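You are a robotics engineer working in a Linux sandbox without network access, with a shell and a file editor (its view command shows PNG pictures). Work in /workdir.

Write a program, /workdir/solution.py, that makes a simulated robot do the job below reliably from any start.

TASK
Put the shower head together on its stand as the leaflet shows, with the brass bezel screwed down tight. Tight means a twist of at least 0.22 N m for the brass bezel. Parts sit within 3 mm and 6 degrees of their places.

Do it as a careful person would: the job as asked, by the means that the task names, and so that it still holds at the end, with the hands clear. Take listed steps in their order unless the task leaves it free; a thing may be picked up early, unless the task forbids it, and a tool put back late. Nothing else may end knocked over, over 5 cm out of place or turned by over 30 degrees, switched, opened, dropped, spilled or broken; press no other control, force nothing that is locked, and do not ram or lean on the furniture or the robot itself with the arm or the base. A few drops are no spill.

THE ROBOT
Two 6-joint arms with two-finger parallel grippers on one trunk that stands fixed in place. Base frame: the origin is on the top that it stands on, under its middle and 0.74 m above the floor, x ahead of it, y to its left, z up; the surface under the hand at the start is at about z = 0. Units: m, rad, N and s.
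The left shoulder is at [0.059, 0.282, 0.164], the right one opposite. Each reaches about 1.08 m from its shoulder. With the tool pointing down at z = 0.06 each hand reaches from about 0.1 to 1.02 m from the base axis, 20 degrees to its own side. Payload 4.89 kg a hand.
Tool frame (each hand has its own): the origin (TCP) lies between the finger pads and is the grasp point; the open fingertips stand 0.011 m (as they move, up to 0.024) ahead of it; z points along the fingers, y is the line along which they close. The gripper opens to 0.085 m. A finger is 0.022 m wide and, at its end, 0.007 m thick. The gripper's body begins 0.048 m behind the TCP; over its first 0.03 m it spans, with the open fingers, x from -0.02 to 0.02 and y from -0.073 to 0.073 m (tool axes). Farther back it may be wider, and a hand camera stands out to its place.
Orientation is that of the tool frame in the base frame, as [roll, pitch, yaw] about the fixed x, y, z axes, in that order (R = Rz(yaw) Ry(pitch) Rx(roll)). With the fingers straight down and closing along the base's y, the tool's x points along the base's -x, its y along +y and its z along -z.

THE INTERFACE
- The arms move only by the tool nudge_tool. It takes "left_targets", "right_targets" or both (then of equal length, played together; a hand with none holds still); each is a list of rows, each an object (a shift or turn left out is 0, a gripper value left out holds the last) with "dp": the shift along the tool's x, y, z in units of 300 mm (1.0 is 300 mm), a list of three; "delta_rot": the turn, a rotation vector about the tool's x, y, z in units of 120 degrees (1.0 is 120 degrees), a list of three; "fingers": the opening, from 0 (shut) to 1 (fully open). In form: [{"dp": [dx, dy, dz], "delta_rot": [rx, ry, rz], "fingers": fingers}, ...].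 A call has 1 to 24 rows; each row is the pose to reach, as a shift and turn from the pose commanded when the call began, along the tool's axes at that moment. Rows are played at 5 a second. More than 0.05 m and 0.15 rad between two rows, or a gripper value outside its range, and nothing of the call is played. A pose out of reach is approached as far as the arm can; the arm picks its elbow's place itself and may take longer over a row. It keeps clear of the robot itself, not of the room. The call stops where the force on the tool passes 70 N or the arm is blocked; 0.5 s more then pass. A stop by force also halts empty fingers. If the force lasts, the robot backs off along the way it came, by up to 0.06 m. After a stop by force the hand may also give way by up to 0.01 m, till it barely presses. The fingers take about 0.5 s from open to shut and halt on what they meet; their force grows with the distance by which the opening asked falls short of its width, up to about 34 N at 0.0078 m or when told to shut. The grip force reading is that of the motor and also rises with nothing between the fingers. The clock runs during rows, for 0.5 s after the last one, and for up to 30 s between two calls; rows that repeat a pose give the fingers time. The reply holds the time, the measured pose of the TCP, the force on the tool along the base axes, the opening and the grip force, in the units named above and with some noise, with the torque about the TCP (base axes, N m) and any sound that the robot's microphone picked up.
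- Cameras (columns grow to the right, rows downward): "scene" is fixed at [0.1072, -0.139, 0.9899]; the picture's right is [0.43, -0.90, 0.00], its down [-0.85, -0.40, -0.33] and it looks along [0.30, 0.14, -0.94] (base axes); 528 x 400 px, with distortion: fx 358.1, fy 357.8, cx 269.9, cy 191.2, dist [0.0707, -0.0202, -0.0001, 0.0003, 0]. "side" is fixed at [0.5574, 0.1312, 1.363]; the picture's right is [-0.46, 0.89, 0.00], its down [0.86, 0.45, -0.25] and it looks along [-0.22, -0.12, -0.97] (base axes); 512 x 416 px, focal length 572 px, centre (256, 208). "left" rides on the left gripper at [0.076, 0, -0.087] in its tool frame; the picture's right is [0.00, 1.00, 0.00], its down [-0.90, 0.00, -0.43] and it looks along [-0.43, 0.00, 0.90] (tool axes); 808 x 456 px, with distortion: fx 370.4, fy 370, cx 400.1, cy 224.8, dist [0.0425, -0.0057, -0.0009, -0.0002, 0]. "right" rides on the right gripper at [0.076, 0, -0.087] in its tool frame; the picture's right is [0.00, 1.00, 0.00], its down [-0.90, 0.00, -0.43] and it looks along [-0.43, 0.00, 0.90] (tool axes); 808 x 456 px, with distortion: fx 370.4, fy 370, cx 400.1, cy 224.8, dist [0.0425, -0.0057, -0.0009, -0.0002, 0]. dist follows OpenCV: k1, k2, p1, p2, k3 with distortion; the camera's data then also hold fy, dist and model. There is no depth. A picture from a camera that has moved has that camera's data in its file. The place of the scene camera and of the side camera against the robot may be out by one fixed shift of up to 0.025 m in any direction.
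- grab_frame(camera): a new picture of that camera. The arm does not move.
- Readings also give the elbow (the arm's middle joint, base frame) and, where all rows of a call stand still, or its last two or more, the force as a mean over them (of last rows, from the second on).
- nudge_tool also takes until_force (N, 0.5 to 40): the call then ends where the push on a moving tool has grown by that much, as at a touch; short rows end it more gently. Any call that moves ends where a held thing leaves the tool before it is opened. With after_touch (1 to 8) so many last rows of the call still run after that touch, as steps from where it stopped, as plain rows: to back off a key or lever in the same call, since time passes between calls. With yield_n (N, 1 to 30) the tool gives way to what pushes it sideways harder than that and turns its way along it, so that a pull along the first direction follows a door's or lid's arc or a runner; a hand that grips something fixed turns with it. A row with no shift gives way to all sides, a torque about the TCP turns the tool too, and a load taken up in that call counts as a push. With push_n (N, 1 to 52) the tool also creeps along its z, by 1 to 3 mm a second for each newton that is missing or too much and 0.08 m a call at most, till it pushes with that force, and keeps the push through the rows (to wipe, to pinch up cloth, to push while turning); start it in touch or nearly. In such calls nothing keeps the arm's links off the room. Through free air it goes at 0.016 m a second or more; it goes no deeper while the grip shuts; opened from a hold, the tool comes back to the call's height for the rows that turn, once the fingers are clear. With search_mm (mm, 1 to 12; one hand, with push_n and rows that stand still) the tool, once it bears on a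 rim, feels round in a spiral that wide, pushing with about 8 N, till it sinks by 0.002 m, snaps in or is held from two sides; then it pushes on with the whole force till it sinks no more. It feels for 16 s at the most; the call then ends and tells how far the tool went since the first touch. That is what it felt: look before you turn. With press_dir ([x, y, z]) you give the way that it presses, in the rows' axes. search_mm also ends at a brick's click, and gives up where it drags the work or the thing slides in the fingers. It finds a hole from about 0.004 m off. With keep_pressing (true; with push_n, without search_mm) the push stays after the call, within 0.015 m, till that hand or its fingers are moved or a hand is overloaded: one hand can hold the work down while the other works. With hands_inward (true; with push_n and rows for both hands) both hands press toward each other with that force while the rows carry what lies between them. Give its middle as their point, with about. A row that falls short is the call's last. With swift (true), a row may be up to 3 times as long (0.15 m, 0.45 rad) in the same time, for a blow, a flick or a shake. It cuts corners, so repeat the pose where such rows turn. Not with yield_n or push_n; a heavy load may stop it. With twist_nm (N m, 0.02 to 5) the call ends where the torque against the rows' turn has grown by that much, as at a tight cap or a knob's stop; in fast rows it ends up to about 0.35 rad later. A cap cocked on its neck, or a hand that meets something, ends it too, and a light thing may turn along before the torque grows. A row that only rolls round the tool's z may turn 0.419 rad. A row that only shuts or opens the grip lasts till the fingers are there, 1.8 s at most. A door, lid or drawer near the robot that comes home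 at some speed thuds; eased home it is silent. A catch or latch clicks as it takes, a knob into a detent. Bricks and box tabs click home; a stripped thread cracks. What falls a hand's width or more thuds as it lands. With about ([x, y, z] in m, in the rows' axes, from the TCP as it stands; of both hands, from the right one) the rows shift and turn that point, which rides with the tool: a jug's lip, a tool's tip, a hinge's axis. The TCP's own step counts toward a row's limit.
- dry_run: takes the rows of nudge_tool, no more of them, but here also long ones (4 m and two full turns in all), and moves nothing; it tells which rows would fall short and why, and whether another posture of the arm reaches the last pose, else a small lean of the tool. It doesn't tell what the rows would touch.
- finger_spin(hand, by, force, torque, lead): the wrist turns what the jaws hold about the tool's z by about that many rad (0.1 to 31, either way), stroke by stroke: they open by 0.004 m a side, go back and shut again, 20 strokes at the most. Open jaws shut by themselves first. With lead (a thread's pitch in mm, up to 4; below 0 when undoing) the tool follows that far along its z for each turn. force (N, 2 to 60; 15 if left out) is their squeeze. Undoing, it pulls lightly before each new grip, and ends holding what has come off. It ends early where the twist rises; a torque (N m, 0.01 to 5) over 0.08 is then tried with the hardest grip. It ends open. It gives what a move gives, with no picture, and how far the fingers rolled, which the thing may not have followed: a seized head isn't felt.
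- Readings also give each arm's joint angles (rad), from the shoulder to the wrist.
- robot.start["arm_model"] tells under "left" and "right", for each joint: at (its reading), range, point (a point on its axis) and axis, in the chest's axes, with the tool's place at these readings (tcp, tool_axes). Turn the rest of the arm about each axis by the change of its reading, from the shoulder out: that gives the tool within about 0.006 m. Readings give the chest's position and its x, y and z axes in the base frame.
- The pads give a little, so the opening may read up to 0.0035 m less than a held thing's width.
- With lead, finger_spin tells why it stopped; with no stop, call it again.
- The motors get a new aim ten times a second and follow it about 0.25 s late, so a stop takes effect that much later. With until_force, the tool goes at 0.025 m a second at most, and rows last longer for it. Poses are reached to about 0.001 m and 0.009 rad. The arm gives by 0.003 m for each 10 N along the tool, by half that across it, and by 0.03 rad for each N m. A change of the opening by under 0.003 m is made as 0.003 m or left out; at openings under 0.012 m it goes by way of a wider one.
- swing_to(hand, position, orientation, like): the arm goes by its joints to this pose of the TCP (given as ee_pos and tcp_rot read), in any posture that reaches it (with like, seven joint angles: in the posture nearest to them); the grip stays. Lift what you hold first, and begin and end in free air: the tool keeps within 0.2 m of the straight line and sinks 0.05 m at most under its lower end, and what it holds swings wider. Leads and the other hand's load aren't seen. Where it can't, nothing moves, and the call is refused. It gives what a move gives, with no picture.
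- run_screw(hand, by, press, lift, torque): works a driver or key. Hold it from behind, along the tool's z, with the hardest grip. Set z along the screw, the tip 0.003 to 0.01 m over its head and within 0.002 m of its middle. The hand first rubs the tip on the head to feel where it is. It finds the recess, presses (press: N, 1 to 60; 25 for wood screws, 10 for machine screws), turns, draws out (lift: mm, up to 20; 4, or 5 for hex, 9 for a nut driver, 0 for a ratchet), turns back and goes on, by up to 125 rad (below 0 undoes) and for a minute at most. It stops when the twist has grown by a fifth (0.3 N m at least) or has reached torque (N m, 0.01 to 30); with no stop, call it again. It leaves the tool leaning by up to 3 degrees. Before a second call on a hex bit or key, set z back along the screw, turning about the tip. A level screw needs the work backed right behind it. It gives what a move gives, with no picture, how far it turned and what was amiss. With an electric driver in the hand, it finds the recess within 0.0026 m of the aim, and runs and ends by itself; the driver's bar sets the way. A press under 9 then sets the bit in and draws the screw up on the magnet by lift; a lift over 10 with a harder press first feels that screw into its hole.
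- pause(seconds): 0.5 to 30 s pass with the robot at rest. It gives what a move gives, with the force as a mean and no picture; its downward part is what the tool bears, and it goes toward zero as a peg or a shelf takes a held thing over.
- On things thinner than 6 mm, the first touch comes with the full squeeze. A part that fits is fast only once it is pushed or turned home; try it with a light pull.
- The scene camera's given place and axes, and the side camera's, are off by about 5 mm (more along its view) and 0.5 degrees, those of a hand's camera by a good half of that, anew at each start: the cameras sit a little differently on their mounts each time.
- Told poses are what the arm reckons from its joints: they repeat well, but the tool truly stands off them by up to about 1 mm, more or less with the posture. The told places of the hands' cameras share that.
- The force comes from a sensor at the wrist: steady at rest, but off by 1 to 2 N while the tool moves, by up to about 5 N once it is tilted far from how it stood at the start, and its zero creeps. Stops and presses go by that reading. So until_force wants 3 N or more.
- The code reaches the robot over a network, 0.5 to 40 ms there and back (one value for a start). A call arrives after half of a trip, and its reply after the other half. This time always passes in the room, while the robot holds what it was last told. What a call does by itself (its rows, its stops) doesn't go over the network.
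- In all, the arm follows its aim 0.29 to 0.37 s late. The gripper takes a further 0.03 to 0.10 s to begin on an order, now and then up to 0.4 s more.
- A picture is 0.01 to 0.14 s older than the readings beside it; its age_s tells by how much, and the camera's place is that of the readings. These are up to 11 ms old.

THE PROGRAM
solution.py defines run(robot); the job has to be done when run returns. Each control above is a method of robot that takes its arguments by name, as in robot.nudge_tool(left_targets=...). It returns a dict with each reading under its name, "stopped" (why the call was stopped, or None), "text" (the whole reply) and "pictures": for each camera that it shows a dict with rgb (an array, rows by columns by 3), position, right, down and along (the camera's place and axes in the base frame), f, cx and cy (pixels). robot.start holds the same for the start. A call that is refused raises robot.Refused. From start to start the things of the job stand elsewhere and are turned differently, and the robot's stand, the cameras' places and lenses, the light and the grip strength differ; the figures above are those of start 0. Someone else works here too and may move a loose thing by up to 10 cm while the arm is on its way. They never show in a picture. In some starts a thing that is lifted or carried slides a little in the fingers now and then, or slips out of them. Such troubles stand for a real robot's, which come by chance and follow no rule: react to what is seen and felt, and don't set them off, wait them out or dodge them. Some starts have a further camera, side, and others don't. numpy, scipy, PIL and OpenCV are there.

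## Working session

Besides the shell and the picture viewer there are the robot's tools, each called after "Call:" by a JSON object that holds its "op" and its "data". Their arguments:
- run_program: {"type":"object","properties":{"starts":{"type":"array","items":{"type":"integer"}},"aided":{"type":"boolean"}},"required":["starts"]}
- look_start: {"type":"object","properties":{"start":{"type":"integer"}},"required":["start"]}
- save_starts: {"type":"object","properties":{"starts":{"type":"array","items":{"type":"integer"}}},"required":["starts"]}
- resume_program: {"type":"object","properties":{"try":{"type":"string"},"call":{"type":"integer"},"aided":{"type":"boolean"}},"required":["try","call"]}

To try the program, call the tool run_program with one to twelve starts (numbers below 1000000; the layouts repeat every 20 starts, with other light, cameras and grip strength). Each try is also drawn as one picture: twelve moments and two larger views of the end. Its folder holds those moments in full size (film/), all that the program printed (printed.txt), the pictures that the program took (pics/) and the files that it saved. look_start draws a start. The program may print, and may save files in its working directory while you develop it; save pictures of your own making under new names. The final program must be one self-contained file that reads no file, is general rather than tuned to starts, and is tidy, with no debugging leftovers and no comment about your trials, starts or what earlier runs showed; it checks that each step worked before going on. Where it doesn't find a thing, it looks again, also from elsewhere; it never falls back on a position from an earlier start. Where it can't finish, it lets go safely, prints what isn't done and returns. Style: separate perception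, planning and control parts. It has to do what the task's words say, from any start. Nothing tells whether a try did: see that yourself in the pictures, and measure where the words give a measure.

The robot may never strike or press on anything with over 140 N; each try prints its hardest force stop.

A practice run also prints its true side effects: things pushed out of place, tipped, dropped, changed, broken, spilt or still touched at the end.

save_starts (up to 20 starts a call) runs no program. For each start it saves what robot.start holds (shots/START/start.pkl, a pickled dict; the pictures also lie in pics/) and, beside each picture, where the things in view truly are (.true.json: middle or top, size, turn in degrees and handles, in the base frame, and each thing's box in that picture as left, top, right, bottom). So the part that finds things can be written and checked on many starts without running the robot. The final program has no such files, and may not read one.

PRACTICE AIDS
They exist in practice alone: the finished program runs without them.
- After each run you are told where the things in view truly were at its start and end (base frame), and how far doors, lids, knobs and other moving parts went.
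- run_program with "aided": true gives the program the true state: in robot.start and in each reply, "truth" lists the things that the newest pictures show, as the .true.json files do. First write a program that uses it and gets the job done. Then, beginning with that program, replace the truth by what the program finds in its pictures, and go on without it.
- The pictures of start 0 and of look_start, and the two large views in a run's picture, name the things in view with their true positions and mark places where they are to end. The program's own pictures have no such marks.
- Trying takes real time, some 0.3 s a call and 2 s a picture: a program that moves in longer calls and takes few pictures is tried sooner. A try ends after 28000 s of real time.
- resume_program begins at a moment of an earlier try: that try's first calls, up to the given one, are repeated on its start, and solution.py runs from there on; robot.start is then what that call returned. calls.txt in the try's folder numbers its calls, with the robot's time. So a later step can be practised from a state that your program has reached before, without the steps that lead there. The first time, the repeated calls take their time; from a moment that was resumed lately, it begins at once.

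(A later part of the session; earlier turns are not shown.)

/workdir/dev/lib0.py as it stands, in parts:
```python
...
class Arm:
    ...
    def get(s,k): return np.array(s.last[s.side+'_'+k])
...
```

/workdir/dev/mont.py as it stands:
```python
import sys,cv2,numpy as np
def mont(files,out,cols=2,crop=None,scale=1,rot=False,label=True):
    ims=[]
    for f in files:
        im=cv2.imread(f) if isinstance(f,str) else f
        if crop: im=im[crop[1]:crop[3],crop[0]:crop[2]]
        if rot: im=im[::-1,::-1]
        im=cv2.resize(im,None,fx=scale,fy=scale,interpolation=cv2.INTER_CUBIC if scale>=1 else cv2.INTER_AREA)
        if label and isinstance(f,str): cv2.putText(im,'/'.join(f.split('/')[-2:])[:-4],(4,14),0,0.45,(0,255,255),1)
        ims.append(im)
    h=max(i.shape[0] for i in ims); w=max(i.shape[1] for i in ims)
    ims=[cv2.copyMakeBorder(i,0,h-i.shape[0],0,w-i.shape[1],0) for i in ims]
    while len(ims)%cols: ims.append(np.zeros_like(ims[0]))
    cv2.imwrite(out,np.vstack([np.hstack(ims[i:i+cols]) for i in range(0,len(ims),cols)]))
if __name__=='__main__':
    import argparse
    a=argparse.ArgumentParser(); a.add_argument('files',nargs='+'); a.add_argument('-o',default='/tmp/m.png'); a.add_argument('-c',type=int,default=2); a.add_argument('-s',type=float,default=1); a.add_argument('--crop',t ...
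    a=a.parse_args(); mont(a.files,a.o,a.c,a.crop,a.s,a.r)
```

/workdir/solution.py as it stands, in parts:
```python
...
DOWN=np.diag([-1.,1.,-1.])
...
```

Call:
{"op": "resume_program", "data": {"try": "019_start8", "call": 196, "aided": true}}

```text
start 8: the program ran to its end; ended at 243 s after 27 calls; force stops 0; side effects: none; picture: runs/025_start8/film.png
truly, at the start (base frame, m): filter screen middle [0.252, -0.149, 0.019], turned 34.0 degrees; swirl insert middle [0.453, -0.065, 0.018], turned 154.0 degrees; nozzle plate middle [0.485, 0.035, 0.018], turned -178.0 degrees; sealing ring middle [0.315, -0.24, 0.021], turned -90.0 degrees; brass bezel middle [0.444, -0.227, 0.018], turned 14.0 degrees; shower head leaflet middle [0.636, 0.001, 0.133], turned -90.0 degrees; shower head shell middle [0.335, -0.035, 0.062], turned -90.0 degrees; shower head board middle [0.37, -0.035, 0.011], turned -90.0 degrees
truly, at the end (base frame, m): nozzle plate middle [0.336, -0.035, 0.118], turned 179.0 degrees; sealing ring middle [0.334, -0.036, 0.104], turned -90.0 degrees; brass bezel middle [0.335, -0.035, 0.113], turned 6.0 degrees; shower head shell middle [0.335, -0.035, 0.062], turned -90.0 degrees; shower head board middle [0.37, -0.035, 0.011], turned -90.0 degrees; shower head leaflet middle [0.636, 0.001, 0.133], turned -90.0 degrees
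oke 18.35 t 228.0 real 84 q7 2.8 [ 0.3345 -0.0354  0.1247] [-3.14   0.002  1.005] F [ 1.2 -1.   0.8] T [ 0.05 -0.14 -0.01] 0.0597 18.3 [(-90.0, [0.335, -0.036, 0.104]), (39.0, [0.335, -0.035, 0.113]), (-90.0, [0.335, -0.035, 0.062])] 
back t 232.5 real 89 q7 -2.602 [ 0.3345 -0.0351  0.1243] [3.138 0.    0.125] F [-0.2  0.1  0.6] T [ 0.01 -0.02  0.01] 0.0692 0.1 [(-90.0, [0.335, -0.036, 0.104]), (39.0, [0.335, -0.035, 0.113]), (-90.0, [0.335, -0.035, 0.062])] 
stroke 18.50 t 234.7 real 98 q7 -2.449 [ 0.3345 -0.0351  0.1244] [ 3.138 -0.002 -0.026] F [ 0.2 -0.4  2.4] T [ 0.05 -0.01  0.04] 0.0588 17.7 [(-90.0, [0.335, -0.036, 0.104]), (30.0, [0.335, -0.035, 0.113]), (-90.0, [0.335, -0.035, 0.062])] 
slow t 238.1 real 113 q7 -2.059 [ 0.3347 -0.0351  0.1242] [ 3.136 -0.004 -0.415] F [ 0.  -0.6  3.4] T [-0.07  0.14 -0.25] 0.0585 17.1 [(-90.0, [0.335, -0.036, 0.104]), (10.0, [0.335, -0.035, 0.113]), (-90.0, [0.335, -0.035, 0.062])] stopped in row 15 (right hand): the torque grew by the amount asked; t
   NOTE ['stopped in row 15 (right hand): the torque grew by the amount asked; the commanded pose is now the measured one']
0 t 239.0 real 117 q7 -2.058 [ 0.3347 -0.0351  0.1242] [ 3.136 -0.004 -0.417] F [0.2 0.1 2.7] T [-0.29  0.2   0.1 ] 0.0585 16.9 [(-90.0, [0.335, -0.036, 0.104]), (10.0, [0.335, -0.035, 0.113]), (-90.0, [0.335, -0.035, 0.062])] 
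1 t 239.8 real 121 q7 -2.039 [ 0.3348 -0.0352  0.1242] [ 3.136 -0.003 -0.436] F [ 0.2 -0.3  1.5] T [-0.16  0.08  0.25] 0.0585 17.4 [(-90.0, [0.334, -0.036, 0.104]), (9.0, [0.335, -0.035, 0.113]), (-90.0, [0.335, -0.035, 0.062])] 
2 t 240.7 real 125 q7 -2.021 [ 0.3348 -0.0352  0.1242] [ 3.136 -0.004 -0.454] F [1.3 0.9 1. ] T [-0.14 -0.02  0.38] 0.0585 17.0 [(-90.0, [0.334, -0.036, 0.104]), (8.0, [0.335, -0.035, 0.113]), (-90.0, [0.335, -0.035, 0.062])] 
3 t 241.6 real 129 q7 -2.0 [ 0.3348 -0.0351  0.1239] [ 3.137 -0.004 -0.474] F [ 0.7 -0.4  0.5] T [ 0.25 -0.12  0.46] 0.0585 17.0 [(-90.0, [0.334, -0.036, 0.104]), (7.0, [0.335, -0.035, 0.113]), (-90.0, [0.335, -0.035, 0.062])] 
4 t 242.4 real 133 q7 -1.981 [ 0.3347 -0.0351  0.1239] [ 3.136 -0.004 -0.496] F [ 0.2 -0.4  0.1] T [0.04 0.03 0.56] 0.0585 17.2 [(-90.0, [0.334, -0.036, 0.104]), (6.0, [0.335, -0.035, 0.113]), (-90.0, [0.335, -0.035, 0.062])] 
open t 243.5 real 134 q7 -1.963 [ 0.3347 -0.0351  0.1239] [ 3.136 -0.003 -0.513] F [ 0.2 -0.3  0.1] T [0.05 0.02 0.  ] 0.07 0.1 [(-90.0, [0.334, -0.036, 0.104]), (6.0, [0.335, -0.035, 0.113]), (-90.0, [0.335, -0.035, 0.062])]
```

```bash
cd /workdir && cat $(ls -d runs/* | tail -1)/printed.txt
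```

```text
['stopped', 'text', 'clock', 'left_ee_pos', 'left_tcp_rot', 'left_wrist_force', 'left_mean force', 'left_wrist_torque', 'left_opening', 'left_gripper_force', 'left_joint angles', 'left_elbow', 'right_ee_pos', 'right_tcp_rot', 'right_wrist_force', 'right_mean force', 'right_wrist_torque', 'right_opening', 'right_gripper_force', 'right_joint angles', 'right_elbow', "right joints allow a turn about the tool's z of", 'chest position', 'chest axes', 'truth', 'pictures']
grip t 197.4 real 4 q7 0.672 [ 0.3342 -0.0352  0.134 ] [-3.134 -0.002  3.137] F [0.5 0.  0.1] T [ 0.04  0.06 -0.01] 0.0585 19.0 [(-90.0, [0.335, -0.036, 0.104]), (11.0, [0.335, -0.035, 0.119]), (-90.0, [0.335, -0.035, 0.062])] 
stroke 2.13 t 199.3 real 13 q7 2.798 [ 0.335  -0.0348  0.1333] [-3.138  0.005  1.007] F [ 0.5 -1.7  3.4] T [0.21 0.14 0.04] 0.0585 18.8 [(-90.0, [0.335, -0.036, 0.104]), (-111.0, [0.335, -0.035, 0.119]), (-90.0, [0.335, -0.035, 0.062])] 
back t 204.3 real 20 q7 -2.606 [ 0.3344 -0.0339  0.132 ] [3.138 0.004 0.129] F [ 0.  -0.7  0.8] T [0.1 0.  0. ] 0.0692 0.1 [(-90.0, [0.335, -0.036, 0.104]), (-111.0, [0.335, -0.035, 0.119]), (-90.0, [0.335, -0.035, 0.062])] 
stroke 7.53 t 209.3 real 38 q7 2.8 [ 0.3349 -0.0351  0.1299] [3.141 0.    1.005] F [ 0.  -0.9  3.5] T [0.07 0.01 0.03] 0.0592 18.2 [(-90.0, [0.335, -0.036, 0.104]), (-61.0, [0.335, -0.035, 0.117]), (-90.0, [0.335, -0.035, 0.062])] 
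back t 213.8 real 42 q7 -2.608 [ 0.3345 -0.0351  0.1287] [ 3.14  -0.002  0.131] F [ 0.  -0.9  0.4] T [ 0.16  0.   -0.01] 0.0689 0.1 [(-90.0, [0.335, -0.036, 0.104]), (-62.0, [0.335, -0.035, 0.117]), (-90.0, [0.335, -0.035, 0.062])] 
stroke 12.95 t 218.7 real 61 q7 2.806 [ 0.3347 -0.0352  0.1271] [-3.14   0.005  0.998] F [ 0.  -1.1  3.6] T [ 0.11  0.14 -0.01] 0.0597 17.7 [(-90.0, [0.335, -0.036, 0.104]), (-12.0, [0.335, -0.035, 0.115]), (-90.0, [0.335, -0.035, 0.062])] 
back t 223.2 real 64 q7 -2.604 [ 0.3343 -0.0353  0.1261] [-3.141  0.     0.126] F [ 0.1 -0.4  0.4] T [0.07 0.01 0.  ] 0.0692 0.1 [(-90.0, [0.335, -0.036, 0.104]), (-12.0, [0.335, -0.035, 0.115]), (-90.0, [0.335, -0.035, 0.062])] 
stroke 18.35 t 228.0 real 84 q7 2.8 [ 0.3345 -0.0354  0.1247] [-3.14   0.002  1.005] F [ 1.2 -1.   0.8] T [ 0.05 -0.14 -0.01] 0.0597 18.3 [(-90.0, [0.335, -0.036, 0.104]), (39.0, [0.335, -0.035, 0.113]), (-90.0, [0.335, -0.035, 0.062])] 
back t 232.5 real 89 q7 -2.602 [ 0.3345 -0.0351  0.1243] [3.138 0.    0.125] F [-0.2  0.1  0.6] T [ 0.01 -0.02  0.01] 0.0692 0.1 [(-90.0, [0.335, -0.036, 0.104]), (39.0, [0.335, -0.035, 0.113]), (-90.0, [0.335, -0.035, 0.062])] 
stroke 18.50 t 234.7 real 98 q7 -2.449 [ 0.3345 -0.0351  0.1244] [ 3.138 -0.002 -0.026] F [ 0.2 -0.4  2.4] T [ 0.05 -0.01  0.04] 0.0588 17.7 [(-90.0, [0.335, -0.036, 0.104]), (30.0, [0.335, -0.035, 0.113]), (-90.0, [0.335, -0.035, 0.062])] 
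slow t 238.1 real 113 q7 -2.059 [ 0.3347 -0.0351  0.1242] [ 3.136 -0.004 -0.415] F [ 0.  -0.6  3.4] T [-0.07  0.14 -0.25] 0.0585 17.1 [(-90.0, [0.335, -0.036, 0.104]), (10.0, [0.335, -0.035, 0.113]), (-90.0, [0.335, -0.035, 0.062])] stopped in row 15 (right hand): the torque grew by the amount asked; t
   NOTE ['stopped in row 15 (right hand): the torque grew by the amount asked; the commanded pose is now the measured one']
0 t 239.0 real 117 q7 -2.058 [ 0.3347 -0.0351  0.1242] [ 3.136 -0.004 -0.417] F [0.2 0.1 2.7] T [-0.29  0.2   0.1 ] 0.0585 16.9 [(-90.0, [0.335, -0.036, 0.104]), (10.0, [0.335, -0.035, 0.113]), (-90.0, [0.335, -0.035, 0.062])] 
1 t 239.8 real 121 q7 -2.039 [ 0.3348 -0.0352  0.1242] [ 3.136 -0.003 -0.436] F [ 0.2 -0.3  1.5] T [-0.16  0.08  0.25] 0.0585 17.4 [(-90.0, [0.334, -0.036, 0.104]), (9.0, [0.335, -0.035, 0.113]), (-90.0, [0.335, -0.035, 0.062])] 
2 t 240.7 real 125 q7 -2.021 [ 0.3348 -0.0352  0.1242] [ 3.136 -0.004 -0.454] F [1.3 0.9 1. ] T [-0.14 -0.02  0.38] 0.0585 17.0 [(-90.0, [0.334, -0.036, 0.104]), (8.0, [0.335, -0.035, 0.113]), (-90.0, [0.335, -0.035, 0.062])] 
3 t 241.6 real 129 q7 -2.0 [ 0.3348 -0.0351  0.1239] [ 3.137 -0.004 -0.474] F [ 0.7 -0.4  0.5] T [ 0.25 -0.12  0.46] 0.0585 17.0 [(-90.0, [0.334, -0.036, 0.104]), (7.0, [0.335, -0.035, 0.113]), (-90.0, [0.335, -0.035, 0.062])] 
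4 t 242.4 real 133 q7 -1.981 [ 0.3347 -0.0351  0.1239] [ 3.136 -0.004 -0.496] F [ 0.2 -0.4  0.1] T [0.04 0.03 0.56] 0.0585 17.2 [(-90.0, [0.334, -0.036, 0.104]), (6.0, [0.335, -0.035, 0.113]), (-90.0, [0.335, -0.035, 0.062])] 
open t 243.5 real 134 q7 -1.963 [ 0.3347 -0.0351  0.1239] [ 3.136 -0.003 -0.513] F [ 0.2 -0.3  0.1] T [0.05 0.02 0.  ] 0.07 0.1 [(-90.0, [0.334, -0.036, 0.104]), (6.0, [0.335, -0.035, 0.113]), (-90.0, [0.335, -0.035, 0.062])] 
```

```bash
cd /workdir && python - <<'EOF'
import pickle,json,glob,numpy as np
for s in range(20):
    d=pickle.load(open(f'shots/{s}/start.pkl','rb'))
    T={}
    for f in glob.glob(f'shots/{s}/pics/*.true.json'):
        j=json.load(open(f)); j=j if isinstance(j,list) else j.get('things',j)
        for t in j: T[t['name']]=t
    if s==0: print(T['shower head leaflet'])
    print(s,'L',np.round(d['left_ee_pos'],2),'R',np.round(d['right_ee_pos'],2),np.round(d['right_tcp_rot'],2),'chest',np.round(d['chest position'],3),'base',d['arm_model']['right']['point'][0],{k.split()[-1][:5] if k.startswith('shower') else k[:3]:tuple(t['centre'][:2]) for k,t in T.items()},T.get('shower head leaflet',{}).get('size'),T.get('shower head leaflet',{}).get('yaw'))
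EOF
```

```text
{'name': 'shower head leaflet', 'centre': [0.657, -0.076, 0.133], 'size': [0.42, 0.193, 0.265], 'yaw': -95.0, 'tilt': 0, 'foot_top_z': [0.0, 0.265], 'box': [-29, 48, 270, 437]}
0 L [0.63 0.28 0.31] R [ 0.63 -0.27  0.31] [-3.14  0.    3.14] chest [-0.     0.     0.164] base [0.06, -0.42, 0.0] {'fil': (0.386, 0.235), 'swi': (0.469, 0.013), 'noz': (0.386, 0.151), 'sea': (0.315, -0.24), 'bra': (0.459, -0.13), 'leafl': (0.657, -0.076)} [0.42, 0.193, 0.265] -95.0
1 L [0.46 0.13 0.39] R [ 0.62 -0.4   0.28] [-3.14  0.    3.14] chest [-0.    -0.     0.164] base [0.06, -0.42, 0.0] {'fil': (0.222, 0.153), 'swi': (0.474, -0.098), 'noz': (0.499, 0.096), 'sea': (0.315, -0.19), 'bra': (0.483, -0.192), 'leafl': (0.668, 0.014), 'shell': (0.335, 0.015), 'board': (0.37, 0.015)} [0.42, 0.193, 0.265] -92.0
2 L [0.56 0.04 0.36] R [ 0.66 -0.42  0.3 ] [ 3.14  0.   -3.14] chest [-0.    -0.     0.164] base [0.06, -0.42, 0.0] {'fil': (0.273, 0.098), 'swi': (0.376, -0.158), 'noz': (0.493, -0.002), 'sea': (0.315, -0.24), 'bra': (0.44, -0.25), 'leafl': (0.657, -0.054), 'shell': (0.335, -0.035), 'board': (0.37, -0.035)} [0.42, 0.193, 0.265] -87.0
3 L [0.53 0.19 0.38] R [ 0.58 -0.19  0.36] [-3.14  0.   -3.14] chest [-0.     0.     0.164] base [0.06, -0.42, 0.0] {'fil': (0.177, 0.182), 'swi': (0.436, -0.001), 'noz': (0.395, 0.173), 'sea': (0.265, -0.19), 'bra': (0.372, -0.132), 'leafl': (0.621, -0.026)} [0.42, 0.193, 0.265] -89.0
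4 L [0.56 0.25 0.33] R [ 0.52 -0.2   0.29] [-3.14  0.    3.14] chest [0.    0.    0.164] base [0.06, -0.42, 0.0] {'fil': (0.268, 0.19), 'swi': (0.496, -0.047), 'noz': (0.406, 0.207), 'sea': (0.315, -0.19), 'bra': (0.49, -0.159), 'leafl': (0.657, -0.024), 'shell': (0.335, 0.015), 'board': (0.37, 0.015)} [0.42, 0.193, 0.265] -91.0
5 L [0.66 0.32 0.3 ] R [ 0.66 -0.37  0.31] [-3.14  0.   -3.14] chest [ 0.    -0.     0.164] base [0.06, -0.42, 0.0] {'fil': (0.264, 0.188), 'swi': (0.494, 0.076), 'noz': (0.404, 0.175), 'sea': (0.315, -0.24), 'bra': (0.41, -0.249), 'leafl': (0.657, -0.046)} [0.42, 0.193, 0.265] -92.0
6 L [0.63 0.23 0.31] R [ 0.49 -0.27  0.31] [-3.14  0.    3.14] chest [ 0.    -0.     0.164] base [0.06, -0.42, 0.0] {'fil': (0.234, 0.138), 'swi': (0.509, -0.002), 'noz': (0.356, 0.202), 'sea': (0.315, -0.19), 'bra': (0.432, -0.152), 'leafl': (0.666, 0.031), 'shell': (0.335, 0.015), 'board': (0.37, 0.015)} [0.42, 0.193, 0.265] -90.0
7 L [0.59 0.19 0.33] R [ 0.52 -0.21  0.28] [ 3.14  0.   -3.14] chest [-0.    -0.     0.164] base [0.06, -0.42, 0.0] {'fil': (0.226, 0.061), 'swi': (0.494, 0.018), 'noz': (0.346, 0.148), 'sea': (0.315, -0.19), 'bra': (0.467, -0.127), 'leafl': (0.65, -0.093), 'shell': (0.335, 0.015), 'board': (0.37, 0.015)} [0.42, 0.193, 0.265] -91.0
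8 L [0.47 0.04 0.39] R [ 0.57 -0.48  0.31] [ 3.14 -0.    3.14] chest [-0.    -0.     0.164] base [0.06, -0.42, 0.0] {'fil': (0.252, -0.149), 'swi': (0.453, -0.065), 'noz': (0.485, 0.035), 'sea': (0.315, -0.24), 'bra': (0.444, -0.227), 'leafl': (0.636, 0.001), 'shell': (0.335, -0.035), 'board': (0.37, -0.035)} [0.42, 0.193, 0.265] -90.0
9 L [ 0.56 -0.03  0.32] R [ 0.52 -0.54  0.28] [3.14 0.   3.14] chest [ 0.    -0.     0.164] base [0.06, -0.42, 0.0] {'fil': (0.242, 0.027), 'swi': (0.452, -0.047), 'noz': (0.471, -0.243), 'sea': (0.315, -0.29), 'bra': (0.35, -0.21), 'leafl': (0.661, -0.006), 'shell': (0.335, -0.085), 'board': (0.37, -0.085)} [0.42, 0.193, 0.265] -87.0
10 L [0.53 0.34 0.38] R [ 0.46 -0.09  0.37] [ 3.14  0.   -3.14] chest [ 0.    -0.     0.164] base [0.06, -0.42, 0.0] {'fil': (0.259, 0.234), 'swi': (0.392, -0.136), 'noz': (0.405, 0.208), 'sea': (0.265, -0.14), 'bra': (0.448, 0.021), 'leafl': (0.604, 0.083), 'shell': (0.285, 0.065), 'board': (0.32, 0.065)} [0.42, 0.193, 0.265] -90.0
11 L [ 0.47 -0.08  0.36] R [ 0.49 -0.61  0.34] [-3.14  0.   -3.14] chest [ 0.    -0.     0.164] base [0.06, -0.42, 0.0] {'fil': (0.121, -0.03), 'swi': (0.356, -0.22), 'noz': (0.289, 0.121), 'sea': (0.215, -0.29), 'bra': (0.34, -0.3), 'leafl': (0.553, -0.064), 'shell': (0.235, -0.085), 'board': (0.27, -0.085)} [0.42, 0.193, 0.265] -85.0
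12 L [0.47 0.05 0.39] R [ 0.58 -0.5   0.34] [3.14 0.   3.14] chest [0.    0.    0.164] base [0.06, -0.42, 0.0] {'fil': (0.189, 0.088), 'swi': (0.379, 0.022), 'noz': (0.38, -0.119), 'sea': (0.215, -0.29), 'bra': (0.225, -0.21), 'leafl': (0.554, -0.05), 'shell': (0.235, -0.085)} [0.42, 0.193, 0.265] -86.0
13 L [ 0.39 -0.03  0.36] R [ 0.46 -0.53  0.28] [3.14 0.   3.14] chest [-0.    -0.     0.164] base [0.06, -0.42, 0.0] {'fil': (0.158, 0.046), 'swi': (0.402, -0.205), 'noz': (0.356, -0.081), 'sea': (0.215, -0.29), 'bra': (0.31, -0.298), 'leafl': (0.557, -0.188), 'shell': (0.235, -0.085), 'board': (0.27, -0.085)} [0.42, 0.193, 0.265] -85.0
14 L [0.56 0.33 0.37] R [ 0.53 -0.17  0.38] [-3.14  0.   -3.14] chest [0.    0.    0.164] base [0.06, -0.42, 0.0] {'fil': (0.294, 0.207), 'swi': (0.481, 0.095), 'noz': (0.473, 0.284), 'sea': (0.315, -0.14), 'bra': (0.404, -0.138), 'leafl': (0.672, 0.152)} [0.42, 0.193, 0.265] -91.0
15 L [0.49 0.28 0.29] R [ 0.51 -0.24  0.36] [3.14 0.   3.14] chest [ 0.    -0.     0.164] base [0.06, -0.42, 0.0] {'fil': (0.263, 0.18), 'swi': (0.445, 0.189), 'noz': (0.407, -0.019), 'sea': (0.265, -0.14), 'bra': (0.426, -0.139), 'leafl': (0.603, 0.037), 'shell': (0.285, 0.065), 'board': (0.32, 0.065)} [0.42, 0.193, 0.265] -86.0
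16 L [0.51 0.24 0.36] R [ 0.53 -0.18  0.36] [-3.14  0.    3.14] chest [-0.    -0.     0.164] base [0.06, -0.42, 0.0] {'fil': (0.395, 0.246), 'swi': (0.446, 0.099), 'noz': (0.338, 0.135), 'sea': (0.315, -0.19), 'bra': (0.492, -0.028), 'leafl': (0.674, 0.08), 'shell': (0.335, 0.015), 'board': (0.37, 0.015)} [0.42, 0.193, 0.265] -91.0
17 L [0.5  0.25 0.36] R [ 0.56 -0.23  0.34] [-3.14  0.    3.14] chest [-0.    -0.     0.164] base [0.06, -0.42, 0.0] {'fil': (0.233, 0.171), 'swi': (0.361, 0.111), 'noz': (0.485, 0.072), 'sea': (0.315, -0.24), 'bra': (0.495, -0.069), 'leafl': (0.656, -0.072), 'shell': (0.335, -0.035), 'board': (0.37, -0.035)} [0.42, 0.193, 0.265] -94.0
18 L [0.61 0.31 0.32] R [ 0.54 -0.16  0.33] [ 3.14  0.   -3.14] chest [0.    0.    0.164] base [0.06, -0.42, 0.0] {'fil': (0.306, 0.357), 'swi': (0.506, -0.098), 'noz': (0.474, 0.164), 'sea': (0.315, -0.14), 'bra': (0.493, 0.006), 'leafl': (0.669, 0.088), 'shell': (0.335, 0.065), 'board': (0.37, 0.065)} [0.42, 0.193, 0.265] -88.0
19 L [0.64 0.21 0.28] R [ 0.51 -0.23  0.38] [-3.14  0.    3.14] chest [-0.     0.     0.164] base [0.06, -0.42, 0.0] {'fil': (0.281, 0.192), 'swi': (0.315, 0.103), 'noz': (0.407, -0.034), 'sea': (0.265, -0.24), 'bra': (0.392, -0.179), 'leafl': (0.609, -0.125)} [0.42, 0.193, 0.265] -89.0
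```

```bash
cd /workdir && ls shots/11/pics shots/13/pics; python dev/mont.py shots/11/pics/*scene.png shots/13/pics/*scene.png shots/11/pics/*side.png shots/12/pics/*scene.png -o /tmp/m.png -c 2 -s 1.5 2>&1 | tail -1
```

```text
shots/11/pics:
000_left.json
000_left.png
000_left.true.json
000_right.json
000_right.png
000_right.true.json
000_scene.json
000_scene.png
000_scene.true.json
000_side.json
000_side.png
000_side.true.json

shots/13/pics:
000_left.json
000_left.png
000_left.true.json
000_right.json
000_right.png
000_right.true.json
000_scene.json
000_scene.png
000_scene.true.json
000_side.json
000_side.png
000_side.true.json
```

View /tmp/m.png

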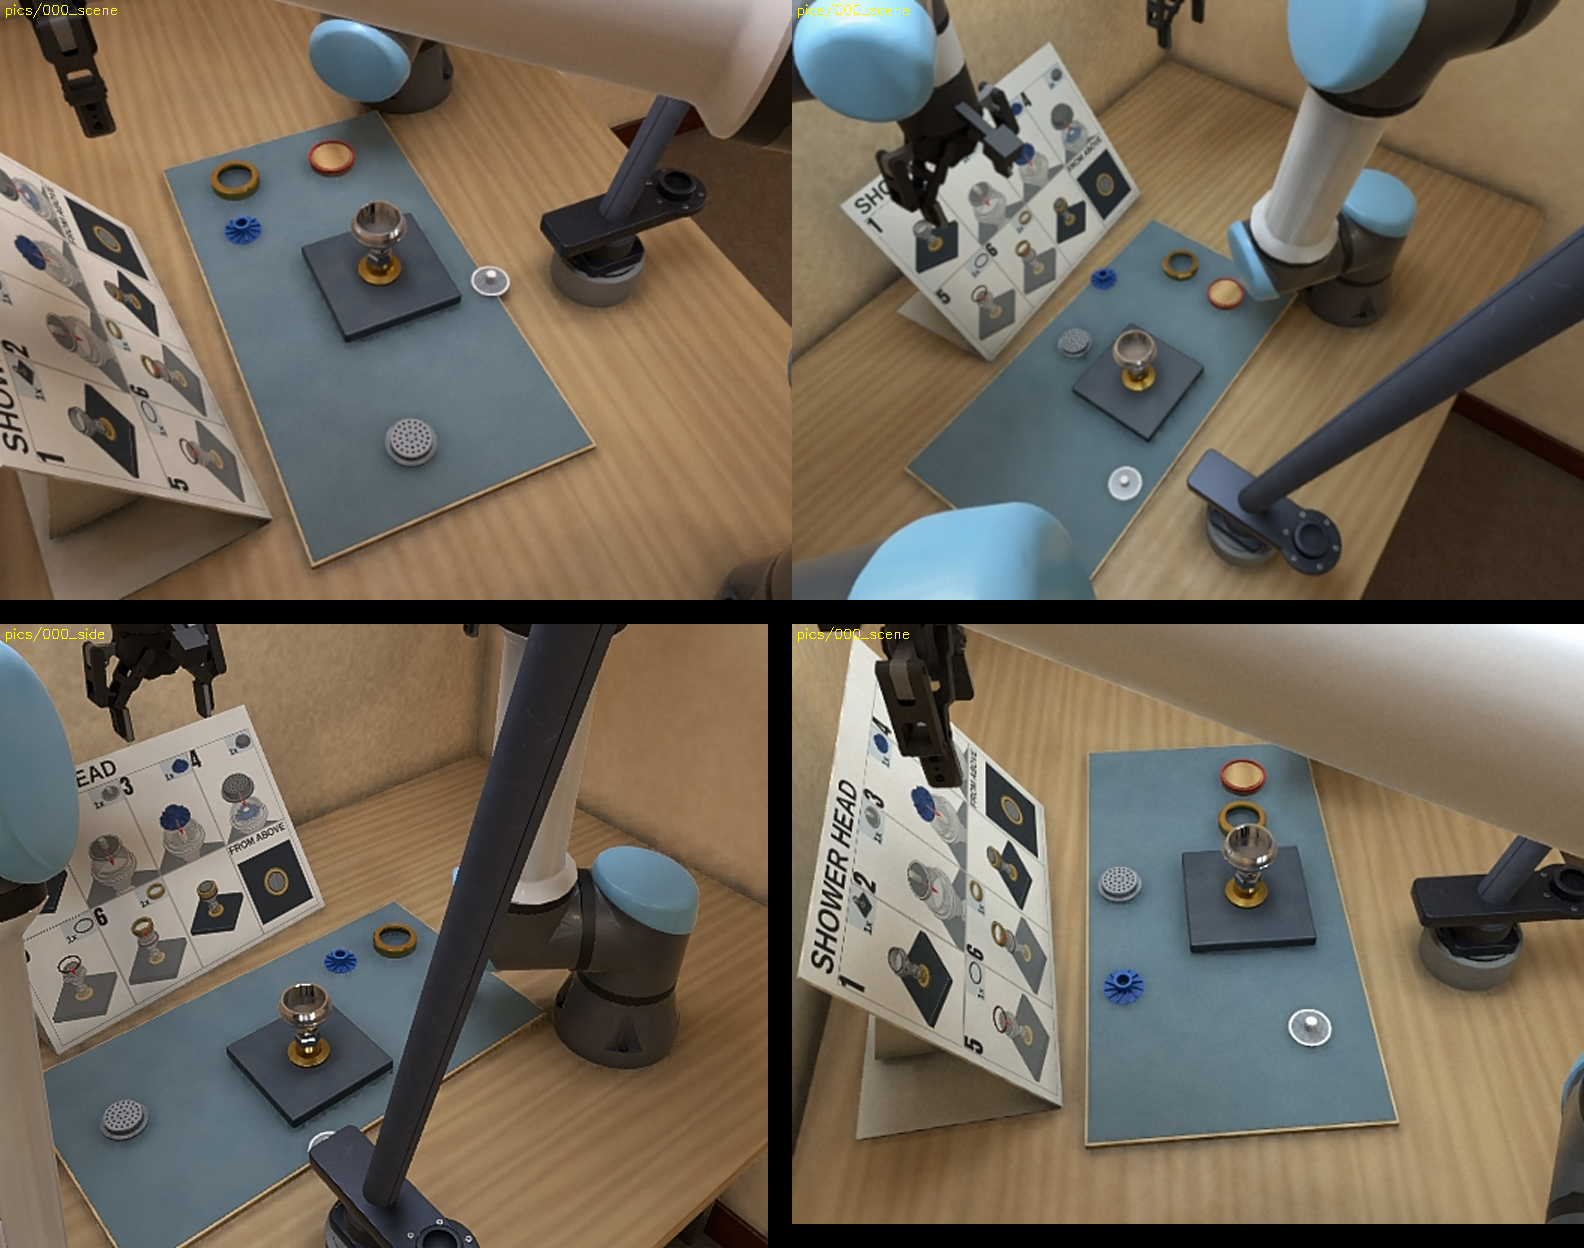

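```bash
cd /workdir && cat > dev/lib1.py <<'EOF'
import numpy as np, cv2, pickle, time
from scipy.spatial.transform import Rotation
np.set_printoptions(precision=4,suppress=True,linewidth=200)
UP=np.array([0,0,1.]); DOWN=np.diag([-1.,1.,-1.])
def turn(v): return Rotation.from_rotvec(v).as_matrix()
def attitude(yaw=0.,tilt=(0,0)): return turn([tilt[0],tilt[1],0])@turn(yaw*UP)@DOWN
def tilt_of(axis):
    v=np.cross(UP,axis); s=np.linalg.norm(v)
    return v[:2]*(np.arctan2(s,axis[2])/s if s>1e-9 else 1)
def split(rot):
    tilt=tilt_of(-rot[:,2]); m=turn([-tilt[0],-tilt[1],0])@rot@DOWN
    return np.arctan2(m[1,0],m[0,0]),tilt
def between(a,b,step,astep):
    (p0,r0),(p1,r1)=a,b; y0,t0=split(r0); y1,t1=split(r1)
    n=max(1,int(np.ceil(max(np.linalg.norm(p1-p0)/step,(abs(y1-y0)+np.linalg.norm(t1-t0))/astep))))
    return [(p0+(p1-p0)*k,attitude(y0+(y1-y0)*k,t0+(t1-t0)*k)) for k in np.arange(1,n+1)/n]
def tip(w): return 0.011+np.sqrt(0.0575**2-(w/2-0.0055)**2)-0.044
class Rig:
    def __init__(s,robot): s.robot=robot; s.state=robot.start
class Arm:
    def __init__(s,rig,side): s.rig=rig; s.side=side
    def read(s,k): return np.array(s.rig.state[f'{s.side}_{k}'])
    @property
    def pos(s): return s.read('ee_pos')
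    @property
    def rot(s): return Rotation.from_euler('xyz',s.read('tcp_rot')).as_matrix()
    def rows(s,poses):
        p0,r0=s.pos,s.rot
        return [{'dp':list(r0.T@(p-p0)/0.3),'delta_rot':list(Rotation.from_matrix(r0.T@r).as_rotvec()/np.radians(120))} for p,r in poses]
    def play(s,rows,**kw): s.rig.state=s.rig.robot.nudge_tool(**{s.side+'_targets':rows},**kw); return s.rig.state
    def move(s,p,r=None,step=0.047,**kw):
        p=np.array(p,float); r=s.rot if r is None else r
        for _ in range(4):
            path=between((s.pos,s.rot),(p,r),step,0.14); s.play(s.rows(path[:24]),**kw)
            if len(path)<=24 or s.rig.state['stopped']: break
        if 'out of reach' in s.rig.state['text']: print('SHORT',s.side,p,[l for l in s.rig.state['text'].split('\n') if 'out of reach' in l]); return False
        return True
    def grip(s,w): return s.play([{'fingers':float(np.clip(w/0.085,0,1))}])
    def why_not(s,poses):
        path=[]; a=(s.pos,s.rot)
        for b in poses: path+=between(a,b,1.0,1.2); a=b
        r=s.rig.robot.dry_run(**{s.side+'_targets':s.rows(path)})
        return r.get(s.side+' hand would fall short'),r
    def snap(s,name,**extra):
        r=s.rig.robot.grab_frame(camera=s.side); d=dict(r['pictures'][s.side]); rgb=d.pop('rgb')
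        d.update(tcp=s.pos,R=s.rot,truth=r.get('truth'),opening=s.read('opening'),side=s.side,png=cv2.imencode('.png',rgb[...,::-1])[1],**extra)
        pickle.dump(d,open(name+'.pkl','wb')); return d
EOF
cat > dev/c1.py <<'EOF'
def run(robot):
    rig=Rig(robot); arms={s:Arm(rig,s) for s in ('left','right')}; rng=np.random.default_rng(int(abs(robot.start['left_ee_pos'][0])*1e5))
    home={s:(np.array([0.30,sg*0.33,0.48]),attitude(0,(0,0.09))) for s,sg in (('left',1),('right',-1))}
    for s,A in arms.items(): A.move([A.pos[0],A.pos[1],0.42])
    T={}
    for s,A in arms.items(): A.move(*home[s])
    for s,A in arms.items():
        for t in A.snap('survey_'+s)['truth']: T[t['name']]=t
    print(len(T))
    for t in robot.start['truth']: T.setdefault(t['name'],t)
    sh=np.array(T['shower head shell']['centre']); sh[2]=0
    names=['filter screen','swirl insert','nozzle plate','brass bezel','sealing ring']
    t0=time.time(); ok={}
    def code(r): return '+' if not r else 'b' if 'body' in r else 'x'
    for s,A in arms.items():
        print(s,'stand',sh,''.join(code(A.why_not([(sh+0.3*UP,attitude()),(sh+0.2*UP,attitude(y)),(sh+0.125*UP,attitude(y))])[0]) for y in np.radians(np.arange(-150,151,30))))
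        for n in names[:4]:
            c=np.array(T[n]['centre']); c[2]=0; line=''
            for y in np.radians(np.arange(-135,136,45)):
                r=A.why_not([(c+0.3*UP,attitude()),(c+0.19*UP,attitude(y)),(c+0.035*UP,attitude(y))])[0]; line+=code(r); ok[s,n,round(np.degrees(y))]=not r
            print(s,n[:6],c,line)
        c=np.array(T['sealing ring']['centre']); c[2]=0
        for sg in (1,-1):
            line=''
            for y in np.radians(np.arange(-135,136,45)):
                R=attitude(y)@turn([sg*0.66,0,0]); out=-R[:,2]*[1,1,0]; out/=np.linalg.norm(out); o=out*0.042
                r=A.why_not([(c+0.3*UP,attitude()),(c+o+0.19*UP,R),(c+o+0.036*UP,R),(c+o+0.19*UP,R),(sh+o+0.19*UP,R),(sh+o+0.14*UP,R)])[0]; line+=code(r); ok[s,'ring',sg,round(np.degrees(y))]=not r
            print(s,'ring',sg,c,line)
    print('dry time',time.time()-t0)
    def jit(): return np.array([*rng.normal(0,0.003,2),0])
    for s,A in arms.items():
        p=sh+jit(); A.move(p+0.3*UP,attitude()); A.snap(f'high_{s}')
        for y in (0,-80,80):
            A.move(p+0.16*UP,attitude(np.radians(y))); A.snap(f'stand_{s}_{y}')
        A.move(p+0.2*UP,attitude())
        for n in names:
            c=np.array(T[n]['centre']); c[2]=0
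            if (c[1]>sh[1]+0.02)!=(s=='left'): continue
            if not A.move(c+0.2*UP,attitude()): A.move(sh+0.2*UP,attitude()); continue
            d=A.snap(f'{n[:3]}_far'); t=[t for t in d['truth'] if t['name']==n]
            if t: c[:2]=t[0]['centre'][:2]
            away=c-sh; near=np.linalg.norm(away)<0.16
            y=np.radians(rng.choice([0,-45,45]))
            if near and abs(np.arctan2(away[1],away[0]))<1.0: y=np.radians(90)*np.sign(away[1] or 1)*-1
            if c[0]<0.19: y=np.radians(90 if c[1]<sh[1] else -90)
            if not A.why_not([(c+0.2*UP,attitude(y)),(c+0.09*UP,attitude(y))])[0]:
                A.move(c+0.2*UP,attitude(y)); A.move(c+jit()+0.09*UP,attitude(y)); A.snap(f'{n[:3]}_near'); A.move(c+0.2*UP); 
            A.move(c+0.2*UP,attitude())
        A.move(*home[s])
EOF
cat dev/lib1.py dev/c1.py > solution.py
```

```text
(no output)
```

Call:
{"op": "run_program", "data": {"starts": [11,18], "aided": true}}

```text
start 11: the program ran to its end; ended at 86 s after 172 calls; force stops 0; side effects: none; picture: runs/026_start11/film.png
truly, at the start (base frame, m): filter screen middle [0.121, -0.03, 0.019], turned 146.0 degrees; swirl insert middle [0.356, -0.22, 0.018], turned 18.0 degrees; nozzle plate middle [0.289, 0.121, 0.018], turned -168.0 degrees; sealing ring middle [0.215, -0.29, 0.021], turned -90.0 degrees; brass bezel middle [0.34, -0.3, 0.018], turned -90.0 degrees; shower head leaflet middle [0.553, -0.064, 0.133], turned -85.0 degrees; shower head shell middle [0.235, -0.085, 0.062], turned -90.0 degrees; shower head board middle [0.27, -0.085, 0.011], turned -90.0 degrees
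truly, at the end (base frame, m): filter screen middle [0.121, -0.03, 0.019], turned 146.0 degrees; swirl insert middle [0.356, -0.22, 0.018], turned 18.0 degrees; nozzle plate middle [0.289, 0.121, 0.018], turned -168.0 degrees; sealing ring middle [0.215, -0.29, 0.021], turned -90.0 degrees; brass bezel middle [0.34, -0.3, 0.018], turned -90.0 degrees
5
left stand [ 0.235 -0.085  0.   ] ++++++++++x
left filter [ 0.121 -0.03   0.   ] ++++++x
left swirl  [ 0.356 -0.22   0.   ] ++++++x
left nozzle [0.289 0.121 0.   ] +++++++
left brass  [ 0.34 -0.3   0.  ] xxxxxxx
left ring 1 [ 0.215 -0.29   0.   ] xxxxxxx
left ring -1 [ 0.215 -0.29   0.   ] xxxxxxx
right stand [ 0.235 -0.085  0.   ] x++++++++++
right filter [ 0.121 -0.03   0.   ] x++++++
right swirl  [ 0.356 -0.22   0.   ] +++++++
right nozzle [0.289 0.121 0.   ] x++++++
right brass  [ 0.34 -0.3   0.  ] +++++++
right ring 1 [ 0.215 -0.29   0.   ] b+++bbb
right ring -1 [ 0.215 -0.29   0.   ] xbxbb++
dry time 19.413148880004883

start 18: the program ran to its end; ended at 79 s after 172 calls; force stops 0; side effects: none; picture: runs/026_start18/film.png
truly, at the start (base frame, m): filter screen middle [0.306, 0.357, 0.015], turned -168.0 degrees; swirl insert middle [0.506, -0.098, 0.018], turned 59.0 degrees; nozzle plate middle [0.474, 0.164, 0.018], turned 69.0 degrees; sealing ring middle [0.315, -0.14, 0.021], turned -90.0 degrees; brass bezel middle [0.493, 0.006, 0.018], turned 74.0 degrees; shower head leaflet middle [0.669, 0.088, 0.133], turned -88.0 degrees; shower head shell middle [0.335, 0.065, 0.062], turned -90.0 degrees; shower head board middle [0.37, 0.065, 0.011], turned -90.0 degrees
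truly, at the end (base frame, m): filter screen middle [0.306, 0.357, 0.015], turned -168.0 degrees; swirl insert middle [0.506, -0.098, 0.018], turned 59.0 degrees; nozzle plate middle [0.474, 0.164, 0.018], turned 69.0 degrees; sealing ring middle [0.315, -0.14, 0.021], turned -90.0 degrees; brass bezel middle [0.493, 0.006, 0.018], turned 74.0 degrees
5
left stand [0.335 0.065 0.   ] ++++++++++x
left filter [0.306 0.357 0.   ] +++++++
left swirl  [ 0.506 -0.098  0.   ] +++++++
left nozzle [0.474 0.164 0.   ] +++++++
left brass  [0.493 0.006 0.   ] +++++++
left ring 1 [ 0.315 -0.14   0.   ] ++++++x
left ring -1 [ 0.315 -0.14   0.   ] ++xx+++
right stand [0.335 0.065 0.   ] x++++++++++
right filter [0.306 0.357 0.   ] xxxxxxx
right swirl  [ 0.506 -0.098  0.   ] +++++++
right nozzle [0.474 0.164 0.   ] x++++++
right brass  [0.493 0.006 0.   ] +++++++
right ring 1 [ 0.315 -0.14   0.   ] ++++++b
right ring -1 [ 0.315 -0.14   0.   ] x+b++++
dry time 12.28030014038086
```

```bash
cd /workdir && for d in $(ls -d runs/* | tail -2); do echo $d; cat $d/printed.txt; done
```

```text
runs/026_start11
5
left stand [ 0.235 -0.085  0.   ] ++++++++++x
left filter [ 0.121 -0.03   0.   ] ++++++x
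left swirl  [ 0.356 -0.22   0.   ] ++++++x
left nozzle [0.289 0.121 0.   ] +++++++
left brass  [ 0.34 -0.3   0.  ] xxxxxxx
left ring 1 [ 0.215 -0.29   0.   ] xxxxxxx
left ring -1 [ 0.215 -0.29   0.   ] xxxxxxx
right stand [ 0.235 -0.085  0.   ] x++++++++++
right filter [ 0.121 -0.03   0.   ] x++++++
right swirl  [ 0.356 -0.22   0.   ] +++++++
right nozzle [0.289 0.121 0.   ] x++++++
right brass  [ 0.34 -0.3   0.  ] +++++++
right ring 1 [ 0.215 -0.29   0.   ] b+++bbb
right ring -1 [ 0.215 -0.29   0.   ] xbxbb++
dry time 19.413148880004883
runs/026_start18
5
left stand [0.335 0.065 0.   ] ++++++++++x
left filter [0.306 0.357 0.   ] +++++++
left swirl  [ 0.506 -0.098  0.   ] +++++++
left nozzle [0.474 0.164 0.   ] +++++++
left brass  [0.493 0.006 0.   ] +++++++
left ring 1 [ 0.315 -0.14   0.   ] ++++++x
left ring -1 [ 0.315 -0.14   0.   ] ++xx+++
right stand [0.335 0.065 0.   ] x++++++++++
right filter [0.306 0.357 0.   ] xxxxxxx
right swirl  [ 0.506 -0.098  0.   ] +++++++
right nozzle [0.474 0.164 0.   ] x++++++
right brass  [0.493 0.006 0.   ] +++++++
right ring 1 [ 0.315 -0.14   0.   ] ++++++b
right ring -1 [ 0.315 -0.14   0.   ] x+b++++
dry time 12.28030014038086
```

```bash
cd /workdir && python - <<'EOF'
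s=open('dev/c1.py').read()
a=s.index("    t0=time.time(); ok={}"); b=s.index("    def jit()")
s=s[:a]+s[b:]
s=s.replace("    print(len(T))\n","")
open('dev/c2.py','w').write(s)
EOF
cat dev/lib1.py dev/c2.py > solution.py
```

```text
(no output)
```

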